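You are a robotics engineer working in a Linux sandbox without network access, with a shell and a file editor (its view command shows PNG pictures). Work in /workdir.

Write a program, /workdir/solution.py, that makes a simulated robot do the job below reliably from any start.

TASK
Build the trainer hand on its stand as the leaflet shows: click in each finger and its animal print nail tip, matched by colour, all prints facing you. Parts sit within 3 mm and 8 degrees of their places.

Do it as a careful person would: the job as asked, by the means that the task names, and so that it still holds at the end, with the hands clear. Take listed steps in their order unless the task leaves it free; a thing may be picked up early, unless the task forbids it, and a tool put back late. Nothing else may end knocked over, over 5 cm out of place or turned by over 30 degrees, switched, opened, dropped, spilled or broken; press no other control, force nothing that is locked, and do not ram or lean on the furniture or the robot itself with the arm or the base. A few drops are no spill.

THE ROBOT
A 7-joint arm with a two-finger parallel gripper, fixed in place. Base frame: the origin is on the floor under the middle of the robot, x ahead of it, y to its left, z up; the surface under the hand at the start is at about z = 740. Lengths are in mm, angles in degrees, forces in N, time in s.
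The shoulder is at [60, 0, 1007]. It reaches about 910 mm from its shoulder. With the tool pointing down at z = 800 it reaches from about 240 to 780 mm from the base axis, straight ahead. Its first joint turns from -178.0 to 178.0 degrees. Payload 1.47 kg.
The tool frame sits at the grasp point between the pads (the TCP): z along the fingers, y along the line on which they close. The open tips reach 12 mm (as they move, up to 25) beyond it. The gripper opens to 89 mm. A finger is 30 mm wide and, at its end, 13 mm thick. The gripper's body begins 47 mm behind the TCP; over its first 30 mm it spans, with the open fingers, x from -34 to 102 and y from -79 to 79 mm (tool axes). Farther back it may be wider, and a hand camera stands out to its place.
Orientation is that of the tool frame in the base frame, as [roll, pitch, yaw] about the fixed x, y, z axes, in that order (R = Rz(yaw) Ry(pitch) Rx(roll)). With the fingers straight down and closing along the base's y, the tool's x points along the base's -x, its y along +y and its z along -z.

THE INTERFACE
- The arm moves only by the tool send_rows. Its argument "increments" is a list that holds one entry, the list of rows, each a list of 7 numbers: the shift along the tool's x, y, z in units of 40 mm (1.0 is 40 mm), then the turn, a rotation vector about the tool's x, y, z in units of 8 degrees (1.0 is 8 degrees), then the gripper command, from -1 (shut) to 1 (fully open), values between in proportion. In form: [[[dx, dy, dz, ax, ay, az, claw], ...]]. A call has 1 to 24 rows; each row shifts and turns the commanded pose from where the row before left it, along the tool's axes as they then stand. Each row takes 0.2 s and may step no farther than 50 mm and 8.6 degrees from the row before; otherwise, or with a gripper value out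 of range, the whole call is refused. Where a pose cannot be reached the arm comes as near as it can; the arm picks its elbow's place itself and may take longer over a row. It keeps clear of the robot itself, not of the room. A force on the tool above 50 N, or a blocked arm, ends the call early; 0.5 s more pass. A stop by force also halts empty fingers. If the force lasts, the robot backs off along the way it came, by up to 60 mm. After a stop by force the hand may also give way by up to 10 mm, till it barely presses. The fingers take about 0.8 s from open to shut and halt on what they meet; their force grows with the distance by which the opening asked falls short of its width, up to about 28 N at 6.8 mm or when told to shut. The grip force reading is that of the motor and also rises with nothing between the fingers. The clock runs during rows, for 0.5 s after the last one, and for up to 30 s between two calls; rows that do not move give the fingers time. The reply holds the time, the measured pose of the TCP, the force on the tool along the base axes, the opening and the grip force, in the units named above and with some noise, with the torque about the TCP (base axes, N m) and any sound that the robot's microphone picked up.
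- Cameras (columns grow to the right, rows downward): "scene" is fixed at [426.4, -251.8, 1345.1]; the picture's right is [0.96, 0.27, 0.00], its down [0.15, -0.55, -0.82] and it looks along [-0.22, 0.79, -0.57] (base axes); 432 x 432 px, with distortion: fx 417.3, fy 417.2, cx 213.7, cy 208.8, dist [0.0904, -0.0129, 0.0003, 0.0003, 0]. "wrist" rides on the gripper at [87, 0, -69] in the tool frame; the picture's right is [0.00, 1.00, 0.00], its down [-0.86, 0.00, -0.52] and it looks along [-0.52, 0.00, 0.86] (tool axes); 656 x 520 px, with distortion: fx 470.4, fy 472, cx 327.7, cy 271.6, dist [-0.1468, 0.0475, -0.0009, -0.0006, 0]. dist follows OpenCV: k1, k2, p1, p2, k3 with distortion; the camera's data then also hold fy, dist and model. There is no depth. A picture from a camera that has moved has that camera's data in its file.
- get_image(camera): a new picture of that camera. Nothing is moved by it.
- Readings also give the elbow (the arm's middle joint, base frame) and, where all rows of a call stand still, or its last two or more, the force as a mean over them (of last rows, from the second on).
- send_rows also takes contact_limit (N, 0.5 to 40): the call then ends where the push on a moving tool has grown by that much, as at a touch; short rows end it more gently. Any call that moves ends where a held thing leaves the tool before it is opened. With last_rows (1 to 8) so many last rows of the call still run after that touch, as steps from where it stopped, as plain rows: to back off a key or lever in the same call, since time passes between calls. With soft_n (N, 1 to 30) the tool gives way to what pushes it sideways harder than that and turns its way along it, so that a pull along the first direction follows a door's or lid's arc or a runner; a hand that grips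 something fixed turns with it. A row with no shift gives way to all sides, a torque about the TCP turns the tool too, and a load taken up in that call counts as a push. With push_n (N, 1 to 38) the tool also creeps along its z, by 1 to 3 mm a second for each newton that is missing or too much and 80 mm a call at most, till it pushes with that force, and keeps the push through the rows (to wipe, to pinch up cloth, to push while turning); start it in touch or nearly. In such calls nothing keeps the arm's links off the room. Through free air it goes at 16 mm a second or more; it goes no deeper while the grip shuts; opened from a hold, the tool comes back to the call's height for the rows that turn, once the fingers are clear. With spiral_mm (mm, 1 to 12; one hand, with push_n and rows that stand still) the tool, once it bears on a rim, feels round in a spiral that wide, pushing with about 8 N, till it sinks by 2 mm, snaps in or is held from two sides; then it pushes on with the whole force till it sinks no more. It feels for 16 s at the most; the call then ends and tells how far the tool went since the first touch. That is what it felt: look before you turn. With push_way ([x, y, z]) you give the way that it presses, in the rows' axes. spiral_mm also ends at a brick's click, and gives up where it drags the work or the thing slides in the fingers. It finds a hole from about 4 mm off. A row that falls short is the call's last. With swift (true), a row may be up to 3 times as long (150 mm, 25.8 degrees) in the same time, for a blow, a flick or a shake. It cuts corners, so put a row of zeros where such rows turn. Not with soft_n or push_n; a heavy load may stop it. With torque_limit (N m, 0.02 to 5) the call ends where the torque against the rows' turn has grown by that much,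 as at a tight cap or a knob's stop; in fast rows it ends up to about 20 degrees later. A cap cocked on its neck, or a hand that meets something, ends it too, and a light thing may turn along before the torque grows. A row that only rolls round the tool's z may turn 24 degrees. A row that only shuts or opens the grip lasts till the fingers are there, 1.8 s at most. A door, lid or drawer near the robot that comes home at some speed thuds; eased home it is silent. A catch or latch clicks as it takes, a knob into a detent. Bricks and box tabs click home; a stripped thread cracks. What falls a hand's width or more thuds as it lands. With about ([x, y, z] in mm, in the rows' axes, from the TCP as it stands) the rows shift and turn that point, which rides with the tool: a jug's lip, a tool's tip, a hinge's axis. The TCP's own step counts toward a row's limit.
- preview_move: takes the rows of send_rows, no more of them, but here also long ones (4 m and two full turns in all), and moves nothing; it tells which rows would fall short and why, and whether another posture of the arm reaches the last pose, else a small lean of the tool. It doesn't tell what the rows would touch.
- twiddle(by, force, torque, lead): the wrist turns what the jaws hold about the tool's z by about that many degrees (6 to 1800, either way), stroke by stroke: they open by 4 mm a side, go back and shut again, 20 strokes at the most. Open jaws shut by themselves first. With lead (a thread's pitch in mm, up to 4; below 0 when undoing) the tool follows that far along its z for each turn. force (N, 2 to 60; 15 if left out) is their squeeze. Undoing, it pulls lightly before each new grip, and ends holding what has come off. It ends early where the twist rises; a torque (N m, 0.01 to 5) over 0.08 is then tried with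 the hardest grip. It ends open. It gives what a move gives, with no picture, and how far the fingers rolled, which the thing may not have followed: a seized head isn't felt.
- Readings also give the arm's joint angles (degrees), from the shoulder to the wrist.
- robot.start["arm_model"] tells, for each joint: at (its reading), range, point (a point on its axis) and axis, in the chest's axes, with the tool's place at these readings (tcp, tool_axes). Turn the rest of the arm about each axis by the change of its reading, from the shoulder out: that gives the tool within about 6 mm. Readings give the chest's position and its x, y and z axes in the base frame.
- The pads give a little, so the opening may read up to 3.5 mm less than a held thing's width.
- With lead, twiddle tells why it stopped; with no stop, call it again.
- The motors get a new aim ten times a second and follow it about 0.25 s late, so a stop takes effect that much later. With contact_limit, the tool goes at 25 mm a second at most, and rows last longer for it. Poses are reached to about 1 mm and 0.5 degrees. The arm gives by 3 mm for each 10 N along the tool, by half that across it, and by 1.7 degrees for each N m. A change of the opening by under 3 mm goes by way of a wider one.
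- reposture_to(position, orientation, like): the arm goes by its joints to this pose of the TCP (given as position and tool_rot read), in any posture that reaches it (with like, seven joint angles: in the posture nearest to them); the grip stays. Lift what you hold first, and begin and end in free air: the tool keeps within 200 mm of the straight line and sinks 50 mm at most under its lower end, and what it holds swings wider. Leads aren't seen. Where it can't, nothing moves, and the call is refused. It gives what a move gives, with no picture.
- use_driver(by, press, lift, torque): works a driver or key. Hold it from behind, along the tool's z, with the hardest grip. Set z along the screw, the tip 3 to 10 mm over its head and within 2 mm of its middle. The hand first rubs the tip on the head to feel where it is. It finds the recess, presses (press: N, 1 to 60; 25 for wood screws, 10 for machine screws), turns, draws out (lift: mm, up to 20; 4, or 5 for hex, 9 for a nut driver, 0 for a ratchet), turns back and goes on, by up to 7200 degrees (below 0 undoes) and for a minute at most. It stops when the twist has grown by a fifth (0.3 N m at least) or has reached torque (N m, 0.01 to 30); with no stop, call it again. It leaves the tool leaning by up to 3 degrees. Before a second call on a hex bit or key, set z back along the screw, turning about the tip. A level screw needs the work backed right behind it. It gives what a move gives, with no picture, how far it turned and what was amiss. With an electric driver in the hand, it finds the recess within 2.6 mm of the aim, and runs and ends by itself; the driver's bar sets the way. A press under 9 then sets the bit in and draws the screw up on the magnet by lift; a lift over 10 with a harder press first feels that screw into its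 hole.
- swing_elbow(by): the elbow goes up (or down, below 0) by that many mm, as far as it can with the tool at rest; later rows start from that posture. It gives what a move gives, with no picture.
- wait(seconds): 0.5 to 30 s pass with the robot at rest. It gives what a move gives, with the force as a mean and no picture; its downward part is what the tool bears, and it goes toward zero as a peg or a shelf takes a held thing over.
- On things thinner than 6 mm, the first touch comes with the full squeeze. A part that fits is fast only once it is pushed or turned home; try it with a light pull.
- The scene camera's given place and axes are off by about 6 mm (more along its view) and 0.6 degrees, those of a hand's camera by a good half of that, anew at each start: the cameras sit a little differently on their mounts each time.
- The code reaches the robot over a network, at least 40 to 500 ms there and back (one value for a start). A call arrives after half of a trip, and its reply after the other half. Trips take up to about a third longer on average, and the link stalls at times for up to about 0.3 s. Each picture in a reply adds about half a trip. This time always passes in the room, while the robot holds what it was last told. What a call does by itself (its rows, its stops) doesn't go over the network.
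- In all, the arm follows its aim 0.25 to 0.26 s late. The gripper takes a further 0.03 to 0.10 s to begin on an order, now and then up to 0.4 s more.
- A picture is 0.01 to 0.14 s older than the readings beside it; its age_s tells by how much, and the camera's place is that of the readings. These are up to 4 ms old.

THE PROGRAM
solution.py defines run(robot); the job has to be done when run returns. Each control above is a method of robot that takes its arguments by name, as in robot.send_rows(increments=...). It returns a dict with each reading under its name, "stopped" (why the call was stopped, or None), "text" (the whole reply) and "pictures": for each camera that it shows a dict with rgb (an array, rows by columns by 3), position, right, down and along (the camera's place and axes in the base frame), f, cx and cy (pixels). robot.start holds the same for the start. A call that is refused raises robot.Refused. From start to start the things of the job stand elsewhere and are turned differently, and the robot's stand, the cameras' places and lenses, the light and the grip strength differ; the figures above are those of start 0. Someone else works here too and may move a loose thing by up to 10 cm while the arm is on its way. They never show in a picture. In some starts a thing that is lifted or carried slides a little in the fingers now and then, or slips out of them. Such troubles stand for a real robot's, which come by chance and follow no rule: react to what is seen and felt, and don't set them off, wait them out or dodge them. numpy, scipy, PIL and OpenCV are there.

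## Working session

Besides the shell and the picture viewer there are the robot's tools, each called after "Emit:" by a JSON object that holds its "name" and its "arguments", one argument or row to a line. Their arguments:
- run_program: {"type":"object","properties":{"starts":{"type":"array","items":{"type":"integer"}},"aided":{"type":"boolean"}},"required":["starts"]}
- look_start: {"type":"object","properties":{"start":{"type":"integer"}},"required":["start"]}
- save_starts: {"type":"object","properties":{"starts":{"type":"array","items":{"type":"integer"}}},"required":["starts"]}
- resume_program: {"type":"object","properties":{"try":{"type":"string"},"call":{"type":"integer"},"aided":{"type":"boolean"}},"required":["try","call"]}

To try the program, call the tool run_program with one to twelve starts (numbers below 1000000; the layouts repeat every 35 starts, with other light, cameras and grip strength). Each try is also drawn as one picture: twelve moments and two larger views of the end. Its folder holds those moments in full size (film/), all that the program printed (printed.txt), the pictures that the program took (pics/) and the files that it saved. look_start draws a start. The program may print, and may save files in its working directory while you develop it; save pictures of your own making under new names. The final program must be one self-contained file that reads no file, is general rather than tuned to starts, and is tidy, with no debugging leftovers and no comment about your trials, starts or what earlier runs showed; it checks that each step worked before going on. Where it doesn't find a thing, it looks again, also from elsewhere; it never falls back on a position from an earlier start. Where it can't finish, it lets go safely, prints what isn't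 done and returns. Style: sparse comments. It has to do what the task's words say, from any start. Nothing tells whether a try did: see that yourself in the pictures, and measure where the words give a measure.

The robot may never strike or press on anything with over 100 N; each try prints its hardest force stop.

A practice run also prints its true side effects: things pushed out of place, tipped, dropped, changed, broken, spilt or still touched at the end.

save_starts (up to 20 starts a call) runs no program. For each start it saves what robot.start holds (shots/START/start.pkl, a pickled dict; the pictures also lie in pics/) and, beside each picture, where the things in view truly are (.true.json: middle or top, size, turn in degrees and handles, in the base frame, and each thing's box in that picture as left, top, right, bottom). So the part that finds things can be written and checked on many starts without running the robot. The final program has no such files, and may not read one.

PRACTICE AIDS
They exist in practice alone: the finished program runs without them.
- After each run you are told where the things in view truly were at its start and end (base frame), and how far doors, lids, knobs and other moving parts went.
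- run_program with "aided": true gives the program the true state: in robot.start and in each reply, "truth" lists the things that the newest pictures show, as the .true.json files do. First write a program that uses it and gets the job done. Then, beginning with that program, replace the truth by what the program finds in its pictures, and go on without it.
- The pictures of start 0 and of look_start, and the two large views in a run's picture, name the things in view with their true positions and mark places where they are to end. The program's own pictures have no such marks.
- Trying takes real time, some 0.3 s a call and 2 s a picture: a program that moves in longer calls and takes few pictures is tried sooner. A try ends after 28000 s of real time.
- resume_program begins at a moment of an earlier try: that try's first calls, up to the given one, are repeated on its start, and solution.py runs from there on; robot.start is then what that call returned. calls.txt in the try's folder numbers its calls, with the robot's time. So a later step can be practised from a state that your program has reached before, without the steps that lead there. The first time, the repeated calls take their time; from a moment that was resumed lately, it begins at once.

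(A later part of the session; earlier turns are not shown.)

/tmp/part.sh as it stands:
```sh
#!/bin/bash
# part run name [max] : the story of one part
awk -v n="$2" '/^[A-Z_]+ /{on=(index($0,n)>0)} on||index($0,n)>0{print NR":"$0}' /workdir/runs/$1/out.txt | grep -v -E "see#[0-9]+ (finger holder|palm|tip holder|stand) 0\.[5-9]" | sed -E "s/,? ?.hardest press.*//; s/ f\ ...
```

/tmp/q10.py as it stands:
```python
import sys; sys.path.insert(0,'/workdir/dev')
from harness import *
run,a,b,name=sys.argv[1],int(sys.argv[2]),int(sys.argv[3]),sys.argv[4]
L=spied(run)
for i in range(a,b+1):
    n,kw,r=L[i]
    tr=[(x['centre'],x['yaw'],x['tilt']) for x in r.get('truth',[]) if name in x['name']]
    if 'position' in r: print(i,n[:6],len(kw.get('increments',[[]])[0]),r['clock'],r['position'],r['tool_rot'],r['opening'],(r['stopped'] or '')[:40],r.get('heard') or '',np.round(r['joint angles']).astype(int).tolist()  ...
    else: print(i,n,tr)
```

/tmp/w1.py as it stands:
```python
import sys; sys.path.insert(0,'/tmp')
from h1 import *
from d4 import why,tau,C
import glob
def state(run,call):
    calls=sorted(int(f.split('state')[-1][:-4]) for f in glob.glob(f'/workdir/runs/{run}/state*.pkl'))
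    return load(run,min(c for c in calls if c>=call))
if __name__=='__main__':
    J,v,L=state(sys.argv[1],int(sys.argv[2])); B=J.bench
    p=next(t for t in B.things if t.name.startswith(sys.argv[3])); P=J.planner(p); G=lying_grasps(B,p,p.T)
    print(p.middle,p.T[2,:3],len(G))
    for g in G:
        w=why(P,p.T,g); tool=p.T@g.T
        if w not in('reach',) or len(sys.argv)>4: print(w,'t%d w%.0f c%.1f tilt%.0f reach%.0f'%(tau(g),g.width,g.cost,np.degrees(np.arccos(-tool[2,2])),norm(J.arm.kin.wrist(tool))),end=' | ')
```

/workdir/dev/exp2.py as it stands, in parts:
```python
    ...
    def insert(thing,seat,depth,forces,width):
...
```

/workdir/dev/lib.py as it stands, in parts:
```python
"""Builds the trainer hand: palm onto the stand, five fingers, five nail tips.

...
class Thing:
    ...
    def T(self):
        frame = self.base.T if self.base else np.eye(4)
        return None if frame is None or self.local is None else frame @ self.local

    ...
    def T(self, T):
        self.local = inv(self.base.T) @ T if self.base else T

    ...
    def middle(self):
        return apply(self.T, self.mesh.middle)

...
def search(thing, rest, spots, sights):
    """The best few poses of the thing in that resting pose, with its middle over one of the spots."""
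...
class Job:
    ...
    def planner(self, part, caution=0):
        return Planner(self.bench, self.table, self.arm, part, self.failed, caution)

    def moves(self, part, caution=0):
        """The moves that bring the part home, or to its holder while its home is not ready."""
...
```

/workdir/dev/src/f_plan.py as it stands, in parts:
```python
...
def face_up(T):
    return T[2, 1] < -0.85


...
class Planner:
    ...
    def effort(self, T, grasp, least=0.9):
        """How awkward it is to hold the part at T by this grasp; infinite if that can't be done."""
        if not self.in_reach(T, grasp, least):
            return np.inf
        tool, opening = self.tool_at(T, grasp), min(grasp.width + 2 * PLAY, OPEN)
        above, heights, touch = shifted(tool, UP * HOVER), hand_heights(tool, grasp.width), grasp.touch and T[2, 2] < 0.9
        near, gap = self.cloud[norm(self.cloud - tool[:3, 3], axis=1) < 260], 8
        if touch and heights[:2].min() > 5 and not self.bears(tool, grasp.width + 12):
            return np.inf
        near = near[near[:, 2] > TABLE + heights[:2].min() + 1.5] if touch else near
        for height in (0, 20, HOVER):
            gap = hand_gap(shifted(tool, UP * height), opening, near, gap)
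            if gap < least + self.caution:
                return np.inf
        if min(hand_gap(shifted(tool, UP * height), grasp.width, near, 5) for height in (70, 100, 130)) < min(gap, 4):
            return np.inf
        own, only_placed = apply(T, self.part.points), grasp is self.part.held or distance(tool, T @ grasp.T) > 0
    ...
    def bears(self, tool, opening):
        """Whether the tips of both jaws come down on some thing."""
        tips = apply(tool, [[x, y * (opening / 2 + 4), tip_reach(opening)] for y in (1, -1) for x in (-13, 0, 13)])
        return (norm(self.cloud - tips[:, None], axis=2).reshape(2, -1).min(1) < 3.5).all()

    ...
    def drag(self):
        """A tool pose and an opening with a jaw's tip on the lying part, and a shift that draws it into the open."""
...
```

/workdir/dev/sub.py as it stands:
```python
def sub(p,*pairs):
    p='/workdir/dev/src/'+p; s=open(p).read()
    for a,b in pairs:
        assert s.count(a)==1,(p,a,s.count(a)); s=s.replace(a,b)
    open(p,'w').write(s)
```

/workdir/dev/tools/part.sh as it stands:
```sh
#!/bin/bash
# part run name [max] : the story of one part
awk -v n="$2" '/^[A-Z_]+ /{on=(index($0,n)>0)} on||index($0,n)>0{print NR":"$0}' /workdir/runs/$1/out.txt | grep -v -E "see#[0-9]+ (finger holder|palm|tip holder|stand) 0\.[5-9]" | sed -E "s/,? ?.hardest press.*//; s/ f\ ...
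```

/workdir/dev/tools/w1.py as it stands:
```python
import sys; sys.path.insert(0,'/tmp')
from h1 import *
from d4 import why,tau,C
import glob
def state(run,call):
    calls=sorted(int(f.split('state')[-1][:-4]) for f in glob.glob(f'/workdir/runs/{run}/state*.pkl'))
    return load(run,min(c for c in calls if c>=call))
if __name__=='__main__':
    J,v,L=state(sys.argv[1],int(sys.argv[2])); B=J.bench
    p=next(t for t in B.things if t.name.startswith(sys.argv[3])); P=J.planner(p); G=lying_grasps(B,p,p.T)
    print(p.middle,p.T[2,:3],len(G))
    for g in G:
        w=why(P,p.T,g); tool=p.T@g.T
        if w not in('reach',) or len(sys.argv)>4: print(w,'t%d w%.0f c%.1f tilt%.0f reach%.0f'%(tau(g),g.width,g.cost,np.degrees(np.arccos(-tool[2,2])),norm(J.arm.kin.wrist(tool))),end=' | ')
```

```bash
cd /workdir/dev; for s in 146 149; do grep -E "RESULT|TROUBLE|DROP|DRAG|PLACE|'contact_limit': 1.8" /workdir/runs/030_start$s/out.txt | sed -E "s/ f\[[^]]*\] m\[[^]]*\]//; s/ nail tip/N/g; s/ +/ /g"| cut -c1-130; echo; done
```

```text
DROP leopardN
DRAG leopardN @123s call 58
DRAG leopardN @157s call 74
DRAG leopardN @186s call 88
DRAG leopardN @220s call 106
DRAG leopardN @254s call 124
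DRAG leopardN @288s call 141
RESULT leopardN None 12 TRUE@149 [525 151 742] y-75 t89
DROP cheetahN
DRAG cheetahN @369s call 188
DRAG cheetahN @402s call 203
DRAG cheetahN @435s call 217
DRAG cheetahN @466s call 232
DRAG cheetahN @497s call 247
DRAG cheetahN @527s call 262
RESULT cheetahN None 12 TRUE@272 [141 482 742] y-53 t89
DROP zebraN
PLACE zebraN @649s call 322
PLACE zebraN tip holder @693s call 347
 {'contact_limit': 1.8} dz8.2 709s p[383.1, 396.3, 798.3] o12.5 {'stopped': 'stopped in row 3: the force on the tool chang'}
 {'contact_limit': 1.8} dz8.1 716s p[384.4, 396.9, 798.2] o12.5 {'stopped': 'stopped in row 3: the force on the tool chang'}
 {'contact_limit': 1.8} dz8.1 719s p[382.0, 395.8, 798.2] o12.5 {'stopped': 'stopped in row 3: the force on the tool chang'}
 {'contact_limit': 1.8} dz8.2 724s p[385.6, 397.1, 798.3] o12.5 {'stopped': 'stopped in row 3: the force on the tool chang'}
 {'contact_limit': 1.8} dz8.4 728s p[381.4, 395.6, 798.5] o12.5 {'stopped': 'stopped in row 3: the force on the tool chang'}
 {'contact_limit': 1.8} dz8.3 735s p[384.2, 396.8, 798.4] o12.5 {'stopped': 'stopped in row 4: the force on the tool chang'}
 {'contact_limit': 1.8} dz8.1 739s p[382.9, 396.4, 798.2] o12.5 {'stopped': 'stopped in row 3: the force on the tool chang'}
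 {'contact_limit': 1.8} dz7.6 742s p[386.1, 397.6, 797.7] o12.5 {'stopped': 'stopped in row 4: the force on the tool chang'}
 {'contact_limit': 1.8} dz8.0 748s p[380.4, 394.5, 798.1] o12.5 {'stopped': 'stopped in row 3: the force on the tool chang'}
 !! TROUBLE the zebraN did not go in 749s p[381.2, 394.6, 801.6] o12.5 {}
PLACE zebraN tip holder @751s call 393
 {'contact_limit': 1.8} dz7.7 761s p[397.6, 364.7, 797.8] o9.4 {'stopped': 'stopped in row 3: the force on the tool chang'}
 !! TROUBLE the zebraN slipped out 761s p[397.6, 364.7, 797.8] o9.4 {'stopped': 'stopped in row 3: the force on the tool chang'}
DRAG zebraN @807s call 424
DRAG zebraN @847s call 443
DRAG zebraN @880s call 457
DRAG zebraN @912s call 471
RESULT zebraN None 11.25 TRUE@483 [279 408 742] y-82 t89
DROP snakeN
PLACE snakeN tip holder @1021s call 536
 {'contact_limit': 1.8} dz7.3 1035s p[393.2, 363.2, 799.8] o13.3 {'stopped': 'stopped in row 2: the force on the tool chang'}
 {'contact_limit': 1.8} dz5.0 1042s p[394.3, 363.0, 797.5] o13.3 {'stopped': 'stopped in row 8: the force on the tool chang'}
 {'contact_limit': 1.8} dz1.3 1050s p[392.7, 361.5, 793.8] o13.3 {'stopped': 'stopped in row 12: the force on the tool chan'}
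RESULT snakeN tip holder 0.5 TRUE@565 [374 352 771] y-68 t0
DROP tigerN
PLACE tigerN tip holder @1084s call 578
RESULT tigerN tip holder 0.25 TRUE@597 [357 385 771] y-64 t0

DROP leopardN
PLACE leopardN tip holder @131s call 65
 {'contact_limit': 1.8} dz2.1 149s p[398.7, 205.1, 796.2] o13.1 {}
RESULT leopardN tip holder 0.5 TRUE@91 [380 195 771] y-62 t0
RESULT cheetahN tip holder 0 TRUE@130 [347 257 771] y-61 t0
DROP zebraN
DRAG zebraN @287s call 168
DRAG zebraN @319s call 183
DRAG zebraN @349s call 197
DRAG zebraN @380s call 211
DRAG zebraN @412s call 225
DRAG zebraN @445s call 243
RESULT zebraN None 12 TRUE@252 [467 270 742] y-39 t89
DROP snakeN
DRAG snakeN @521s call 286
DRAG snakeN @552s call 302
DRAG snakeN @583s call 316
DRAG snakeN @612s call 329
DRAG snakeN @644s call 343
DRAG snakeN @676s call 358
RESULT snakeN None 12 TRUE@368 [512 186 742] y55 t89
DROP tigerN
PLACE tigerN tip holder @726s call 386
 !! TROUBLE the tigerN did not go in 739s p[328.0, 289.7, 807.3] o2.2 {}
PLACE tigerN tip holder @741s call 394
 !! TROUBLE the tigerN did not go in 764s p[325.7, 289.4, 807.1] o2.2 {}
PLACE tigerN tip holder @766s call 409
 !! TROUBLE the tigerN did not go in 790s p[359.6, 226.1, 807.3] o2.2 {}
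PLACE tigerN @792s call 427
DRAG tigerN @814s call 443
DRAG tigerN @850s call 463
DRAG tigerN @882s call 480
DRAG tigerN @912s call 497
RESULT tigerN None 12.0 TRUE@509 [431 324 742] y33 t89
```

```bash
cd /workdir/dev; /tmp/part.sh 030_start146 zebra 12 42; /tmp/py /tmp/q10.py 030_start146 343 358 zebra | cut -c1-200;  /tmp/part.sh 030_start149 tiger 1 40; /tmp/py /tmp/q10.py 030_start149 370 394 tiger | cut -c1-200
```

```text
 see#11 zebraN 0.74 d[0 0 0] r[-0.3 0 0.3] 
 plan zebraN [table t90 w14 c0.3, tip holder t33 w14 c0.0]
207:TAKE zebraN @623s call 310
 see#12 zebraN 0.92 d[0.1 -0.3 0.6] r[2.1 0 -1.6] 
 plan zebraN [table t93 w14 c0.3, tip holder t36 w14 c0.0]
 cl3 dz0.4 639s p[536.2, 365.2, 770.6] o26.1 
 cl1.5 dz3.6 646s p[536.0, 364.5, 764.8] o26.1 stop7 the force 
212:PLACE zebraN @649s call 322
 see#13 zebraN 0.36 d[0.7 -0.2 0.7] r[1.9 -1.5 0.3] held
 cl3 dz0.2 659s p[484.2, 356.0, 770.1] o13.5 
 cl3 dz1.9 661s p[483.4, 356.3, 765.8] o13.5 stop2 the force 
216:EXAMINE zebraN @665s call 331
 locate zebraN [483 357 743], -131, [-0.06 1.00 -0.06], None TRUE@337 [483 356 742] y-132 t90
 see#13 zebraN 0.80 d[0 0 0] r[0 0.1 -0.4] 
 plan zebraN [tip holder t36 w14 c0.0]
220:TAKE zebraN @675s call 337
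 see#14 zebraN 0.86 d[0 -0.4 0.3] r[-0.8 -1.4 3.5] 
 plan zebraN [tip holder t35 w14 c0.0]
 cl3 dz0.6 687s p[467.7, 370.9, 772.2] o25.8 
 cl1.5 dz3.8 690s p[468.4, 371.6, 766.4] o25.8 stop8 the force 
225:PLACE zebraN tip holder @693s call 347
 see#15 tip holder 1.00 d[-1.9 -1.0 0] r[-0.1 0 0.1] 
 see#16 zebraN 0.21 d[0.1 -0.5 0.2] r[0.1 -0.3 0] held
 cl3 dz-0.3 705s p[383.7, 396.1, 799.8] o12.5 
 cl1.8 dz8.2 709s p[383.1, 396.3, 798.3] o12.5 stop3 the force 
 cl1.8 dz8.1 716s p[384.4, 396.9, 798.2] o12.5 stop3 the force 
 cl1.8 dz8.1 719s p[382.0, 395.8, 798.2] o12.5 stop3 the force 
 cl1.8 dz8.2 724s p[385.6, 397.1, 798.3] o12.5 stop3 the force 
 cl1.8 dz8.4 728s p[381.4, 395.6, 798.5] o12.5 stop3 the force 
 cl1.8 dz8.3 735s p[384.2, 396.8, 798.4] o12.5 stop4 the force 
 cl1.8 dz8.1 739s p[382.9, 396.4, 798.2] o12.5 stop3 the force 
343 send_r 5 686.7 [467.7, 370.9, 772.2] [179.9, -57.1, -41.8] 25.8    [([483.0, 356.0, 742.0], -132.0, 90)]
344 send_r 2 687.8 [467.7, 370.5, 771.2] [179.9, -57.1, -41.8] 25.8    [([483.0, 356.0, 742.0], -132.0, 90)]
345 send_r 12 690.1 [468.4, 371.6, 766.4] [179.9, -57.1, -41.8] 25.8 stopped in row 8: the force on the tool    [([483.0, 356.0, 742.0], -132.0, 90)]
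346 send_r 2 691.6 [468.4, 371.5, 766.4] [179.9, -57.1, -41.8] 13.3    [([484.0, 357.0, 742.0], -135.0, 90)]
347 send_r 5 693.3 [467.9, 370.2, 811.2] [179.9, -57.1, -41.8] 13.3    [([483.0, 356.0, 787.0], -135.0, 90)]
348 send_r 4 696.0 [467.9, 371.5, 910.8] [180.0, -57.0, -41.9] 13.3    [([483.0, 357.0, 886.0], -135.0, 90)]
349 repost 0 699.6 [385.8, 396.5, 912.0] [-179.5, 35.0, 24.6] 12.5    [([362.0, 386.0, 892.0], -71.0, 2)]
350 send_r 6 701.7 [387.1, 397.5, 821.8] [-179.6, 35.1, 24.5] 12.5    [([363.0, 387.0, 801.0], -72.0, 2)]
351 get_image [([363.0, 387.0, 801.0], -72.0, 2)]
352 send_r 5 705.4 [383.7, 396.1, 799.8] [-179.6, 35.1, 24.5] 12.5    [([360.0, 386.0, 779.0], -72.0, 2)]
353 send_r 2 706.5 [383.8, 397.2, 798.4] [-179.6, 35.1, 24.5] 12.5    [([360.0, 387.0, 778.0], -72.0, 2)]
354 send_r 2 707.6 [383.1, 396.4, 798.3] [-179.9, 35.3, 24.4] 12.5    [([360.0, 386.0, 778.0], -72.0, 2)]
355 send_r 12 709.0 [383.1, 396.3, 798.3] [-179.9, 35.3, 24.3] 12.5 stopped in row 3: the force on the tool    [([360.0, 386.0, 778.0], -72.0, 2)]
356 send_r 1 709.9 [383.1, 395.8, 800.5] [-179.9, 35.3, 24.4] 12.5    [([359.0, 385.0, 780.0], -72.0, 2)]
357 send_r 2 711.0 [384.5, 395.9, 798.4] [-179.9, 35.2, 24.4] 12.5    [([361.0, 385.0, 778.0], -72.0, 2)]
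358 send_r 2 712.1 [384.4, 395.9, 798.4] [-179.9, 35.2, 24.4] 12.5    [([361.0, 385.0, 778.0], -72.0, 2)]
 locate tigerN [400 166 770], -63, [0.00 -0.00 1.00], tip holder TRUE@16 [401 166 771] y-60 t0
250:TAKE tigerN @701s call 368
 see#19 tigerN 0.89 d[0.1 1.5 0.2] r[0 -0.1 3.9] 
 cl3 dz-2.6 714s p[393.4, 161.7, 802.2] o11.0 
  dz0.3 719s p[394.9, 162.8, 804.1] o2.7 
254:DROP tigerN
  dz4.0 726s p[379.1, 239.7, 806.8] o2.2 
256:PLACE tigerN tip holder @726s call 386
 cl3 dz0.1 731s p[326.2, 286.1, 814.2] o2.2 stop5 the force 
 cl3 dz13.1 732s p[325.9, 286.3, 814.2] o2.2 stop2 the force 
 push_n: 8, spiral_mm: 3 dz-6.9 738s p[327.8, 289.5, 807.3] o2.2 stop8 it sank an, the tool went since the first touch: [-0.3, 1.8
 push_n: 1 dz0.0 739s p[328.0, 289.7, 807.3] o2.2 
262: !! TROUBLE the tigerN did not go in 739s p[328.0, 289.7, 807.3] o2.2 
263:PLACE tigerN tip holder @741s call 394
 see#22 tigerN 0.00 d[-0.1 0 -0.2] r[0 -0.2 0] held
 see#23 tigerN 0.00 d[-0.5 0 -1.0] r[0.2 0 0.0] held
 cl3 dz1.1 756s p[325.6, 289.1, 815.1] o2.2 
 cl3 dz6.1 760s p[326.1, 288.6, 807.1] o2.2 stop3 the force 
 push_n: 8 dz-0.1 762s p[326.9, 289.6, 807.0] o2.2 
 push_n: 1 dz0.1 764s p[325.7, 289.4, 807.1] o2.2 
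271: !! TROUBLE the tigerN did not go in 764s p[325.7, 289.4, 807.1] o2.2 
272:PLACE tigerN tip holder @766s call 409
 see#25 tigerN 0.03 d[0.8 0.2 1.4] r[0 -0.3 0] held
 see#26 tigerN 0.03 d[0.5 0 0.9] r[-0.1 -0.5 0] held
 cl3 dz-0.5 780s p[359.9, 227.6, 813.1] o2.2 
 cl3 dz6.4 786s p[359.8, 226.5, 807.0] o2.2 stop4 the force 
 push_n: 8 dz0.2 789s p[360.8, 227.5, 807.2] o2.2 
 push_n: 1 dz0.1 790s p[359.6, 226.1, 807.3] o2.2 
280: !! TROUBLE the tigerN did not go in 790s p[359.6, 226.1, 807.3] o2.2 
281:PUT_DOWN tigerN @792s call 427
282:PLACE tigerN @792s call 427
 see#27 tigerN 0.03 d[0.5 -0.4 1.1] r[-0.8 -0.1 -0.2] held
 cl3 dz1.0 801s p[508.7, 372.1, 797.7] o2.2 
 cl3 dz3.3 802s p[508.4, 372.3, 794.0] o2.2 stop2 the force 
286:EXAMINE tigerN @806s call 437
 locate tigerN [503 381 741], 31, [0.08 -1.00 0.02], None TRUE@443 [504 381 742] y32 t89
 see#27 tigerN 0.84 d[0 0 -0.1] r[-0.1 0 -0.5] 
 plan tigerN []
290:DRAG tigerN @814s call 443
 cl3 dz-0.9 825s p[503.2, 380.6, 774.9] o0.2 
370 repost 0 706.6 [394.3, 161.4, 962.4] [180.0, -12.2, -63.5] 11.0    [([395.0, 163.0, 771.0], -61.0, 0)]
371 send_r 5 708.1 [394.8, 162.7, 846.9] [179.9, -12.2, -63.4] 11.0    [([395.0, 163.0, 771.0], -61.0, 0)]
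372 get_image [([395.0, 163.0, 771.0], -61.0, 0)]
373 send_r 3 709.7 [394.6, 164.9, 834.4] [179.9, -12.2, -59.8] 11.0    [([395.0, 163.0, 771.0], -61.0, 0)]
374 send_r 2 710.6 [394.9, 162.8, 834.6] [179.9, -12.2, -59.3] 11.0    [([395.0, 163.0, 771.0], -61.0, 0)]
375 send_r 2 711.6 [394.9, 162.9, 834.6] [179.9, -12.2, -59.8] 11.0    [([395.0, 163.0, 771.0], -61.0, 0)]
376 send_r 2 712.6 [394.7, 162.7, 833.4] [179.9, -12.2, -59.8] 11.0    [([395.0, 163.0, 771.0], -61.0, 0)]
377 send_r 6 714.3 [393.4, 161.7, 802.2] [179.8, -12.2, -59.8] 11.0    [([395.0, 163.0, 771.0], -61.0, 0)]
378 send_r 2 715.3 [394.3, 161.8, 802.2] [179.9, -12.2, -59.8] 11.0    [([395.0, 163.0, 771.0], -61.0, 0)]
379 send_r 2 716.2 [394.0, 162.7, 803.2] [-179.9, -11.7, -59.3] 11.0    [([395.0, 163.0, 771.0], -61.0, 0)]
380 send_r 2 717.2 [394.6, 163.8, 803.4] [179.9, -12.2, -59.8] 11.0    [([395.0, 163.0, 771.0], -61.0, 0)]
381 send_r 2 718.1 [394.7, 162.6, 804.1] [179.9, -12.2, -59.8] 11.0    [([395.0, 163.0, 771.0], -61.0, 0)]
382 send_r 2 719.3 [394.9, 162.8, 804.1] [-179.8, -12.3, -59.5] 2.7    [([395.0, 163.0, 771.0], -58.0, 2)]
383 send_r 5 720.8 [393.3, 162.4, 849.6] [-179.8, -12.3, -59.5] 2.7    [([393.0, 163.0, 817.0], -58.0, 2)]
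384 send_r 10 723.6 [379.1, 239.7, 806.8] [144.9, -10.0, -53.9] 2.7    [([363.0, 231.0, 780.0], -60.0, 37)]
385 send_r 1 724.5 [379.1, 239.7, 806.9] [144.9, -10.0, -53.9] 14.9    [([365.0, 233.0, 775.0], -60.0, 39)]
386 send_r 2 725.9 [379.1, 239.7, 806.8] [144.9, -10.0, -53.9] 2.2    [([361.0, 230.0, 777.0], -59.0, 37)]
387 send_r 10 728.9 [325.2, 286.9, 837.5] [-179.6, -12.5, -61.0] 2.2    [([325.0, 287.0, 801.0], -60.0, 3)]
388 get_image [([325.0, 287.0, 801.0], -60.0, 3)]
389 send_r 5 731.2 [326.2, 286.1, 814.2] [-179.6, -12.5, -61.0] 2.2 stopped in row 5: the force on the tool    [([326.0, 286.0, 778.0], -60.0, 4)]
390 send_r 5 732.2 [325.9, 286.3, 814.2] [-179.7, -12.5, -61.0] 2.2 stopped in row 2: the force on the tool    [([325.0, 286.0, 778.0], -60.0, 5)]
391 send_r 8 738.0 [327.8, 289.5, 807.3] [-179.5, -12.0, -61.2] 2.2 stopped in row 8: it sank and bears agai   [([327.0, 289.0, 771.0], -61.0, 6)]
392 send_r 4 739.4 [328.0, 289.7, 807.3] [-179.5, -12.0, -61.1] 2.2    [([327.0, 290.0, 771.0], -61.0, 6)]
393 send_r 3 740.5 [327.8, 290.6, 837.3] [-179.4, -12.0, -61.2] 2.2    [([327.0, 291.0, 801.0], -61.0, 5)]
394 send_r 1 741.3 [328.9, 290.4, 858.1] [-179.5, -12.0, -61.2] 2.2    [([329.0, 291.0, 822.0], -61.0, 5)]
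```

```bash
cd /workdir/dev; cat > /tmp/e9.py <<'E'
import sys; sys.path.insert(0,'/workdir/dev')
from sub import sub
sub('f_plan.py',
('''        if touch and heights[:2].min() > 5 and not self.bears(tool, grasp.width + 12):
''','''        if touch and T is self.part.local and heights[:2].min() > 5 and not self.bears(tool, grasp.width + 12):
'''))
E
/tmp/py /tmp/e9.py; sed -i 's/if touch and T is self.part.local and heights/if touch and distance(T, self.part.T) < 1 and heights/' src/f_plan.py; ./build.sh; grep -n -E "tiger" /workdir/runs/029_start146/out.txt | grep -E "TAKE|locate|EXAM" | head -8 | cut -c1-160; cat > /tmp/q13.py <<'E'
import sys; sys.path.insert(0,'/tmp')
from w1 import *
import re
def show(run,call,c):
    J,v,L=state(run,call); J.failed=[]; p=J.bench.nails[c]; t0=time.time(); m=J.moves(p)
    s=[('%s t%d w%.0f'%(b.name[:6] if b else 'flip' if abs(T[2,0])>.9 else 'table',np.degrees(np.arccos(-(p.T@g.T)[2,2])),g.width)) for g,b,T in m]
    d=None if m else J.planner(p).drag()
    print(run,call,p.name,p.middle.round(),'up' if face_up(p.T) else 'dn',s,d and (d[1],d[2].round(),round(np.degrees(np.arccos(-d[0][2,2])))),'%.0fs'%(time.time()-t0))
c=[int(re.search(r'call (\d+)',l).group(1)) for l in open('/workdir/runs/029_start146/out.txt') if l.startswith('TAKE tiger')]
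show('029_start146',c[1],2)
show('030_start146',58,0); show('030_start146',188,4); show('030_start149',168,1)
show('029_start146',412,0); show('029_start143',513,1); show('029_start143',513,0)
E
/tmp/py /tmp/q13.py
```

```text
14:   locate tiger nail tip ('[421 259 770]', -70, '[0.00 -0.00 1.00]', 'tip holder') TRUE@17 [421 258 771] y-67 t0
422:TAKE tiger nail tip @1410s call 676
437:   locate tiger nail tip False TRUE@708 [417 265 762] y-66 t89
439:   locate tiger nail tip ('[417 267 761]', 113, '[-0.01 1.00 -0.02]', None) TRUE@708 [417 265 762] y-66 t89
442:EXAMINE tiger nail tip @1479s call 708
444:   locate tiger nail tip ('[417 266 758]', 113, '[0.02 1.00 -0.04]', None) TRUE@714 [417 265 762] y-66 t89
553:   locate tiger nail tip ('[416 266 758]', 115, '[0.02 0.99 -0.10]', None) TRUE@884 [417 266 762] y-65 t89
556:EXAMINE tiger nail tip @1838s call 884
029_start146 890 tiger nail tip [417. 266. 761.] up [] (0, array([ 61., -35.,   0.]), 0) 5s
030_start146 58 leopard nail tip [543. 218. 741.] up ['flip t58 w36'] None 3s
030_start146 188 cheetah nail tip [110. 520. 741.] up ['flip t37 w36'] None 3s
030_start149 168 zebra nail tip [443. 313. 741.] up ['flip t37 w36'] None 3s
029_start146 412 leopard nail tip [ 84. 573. 741.] dn ['table t30 w14', 'tip ho t57 w14', 'thumb t90 w4'] None 2s
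029_start143 513 zebra nail tip [301. 415. 937.] dn ['index  t0 w3'] None 0s
029_start143 513 leopard nail tip [367. 278. 740.] up ['table t0 w36', 'flip t52 w36'] None 6s
```

```bash
cd /workdir/dev; echo "dict()" > stress.txt; cat > /workdir/solution.py <<'E'
import sys; sys.path.insert(0,'/workdir/dev')
from devrun import run
E
cp -r src /tmp/src_031
```

```text
(no output)
```

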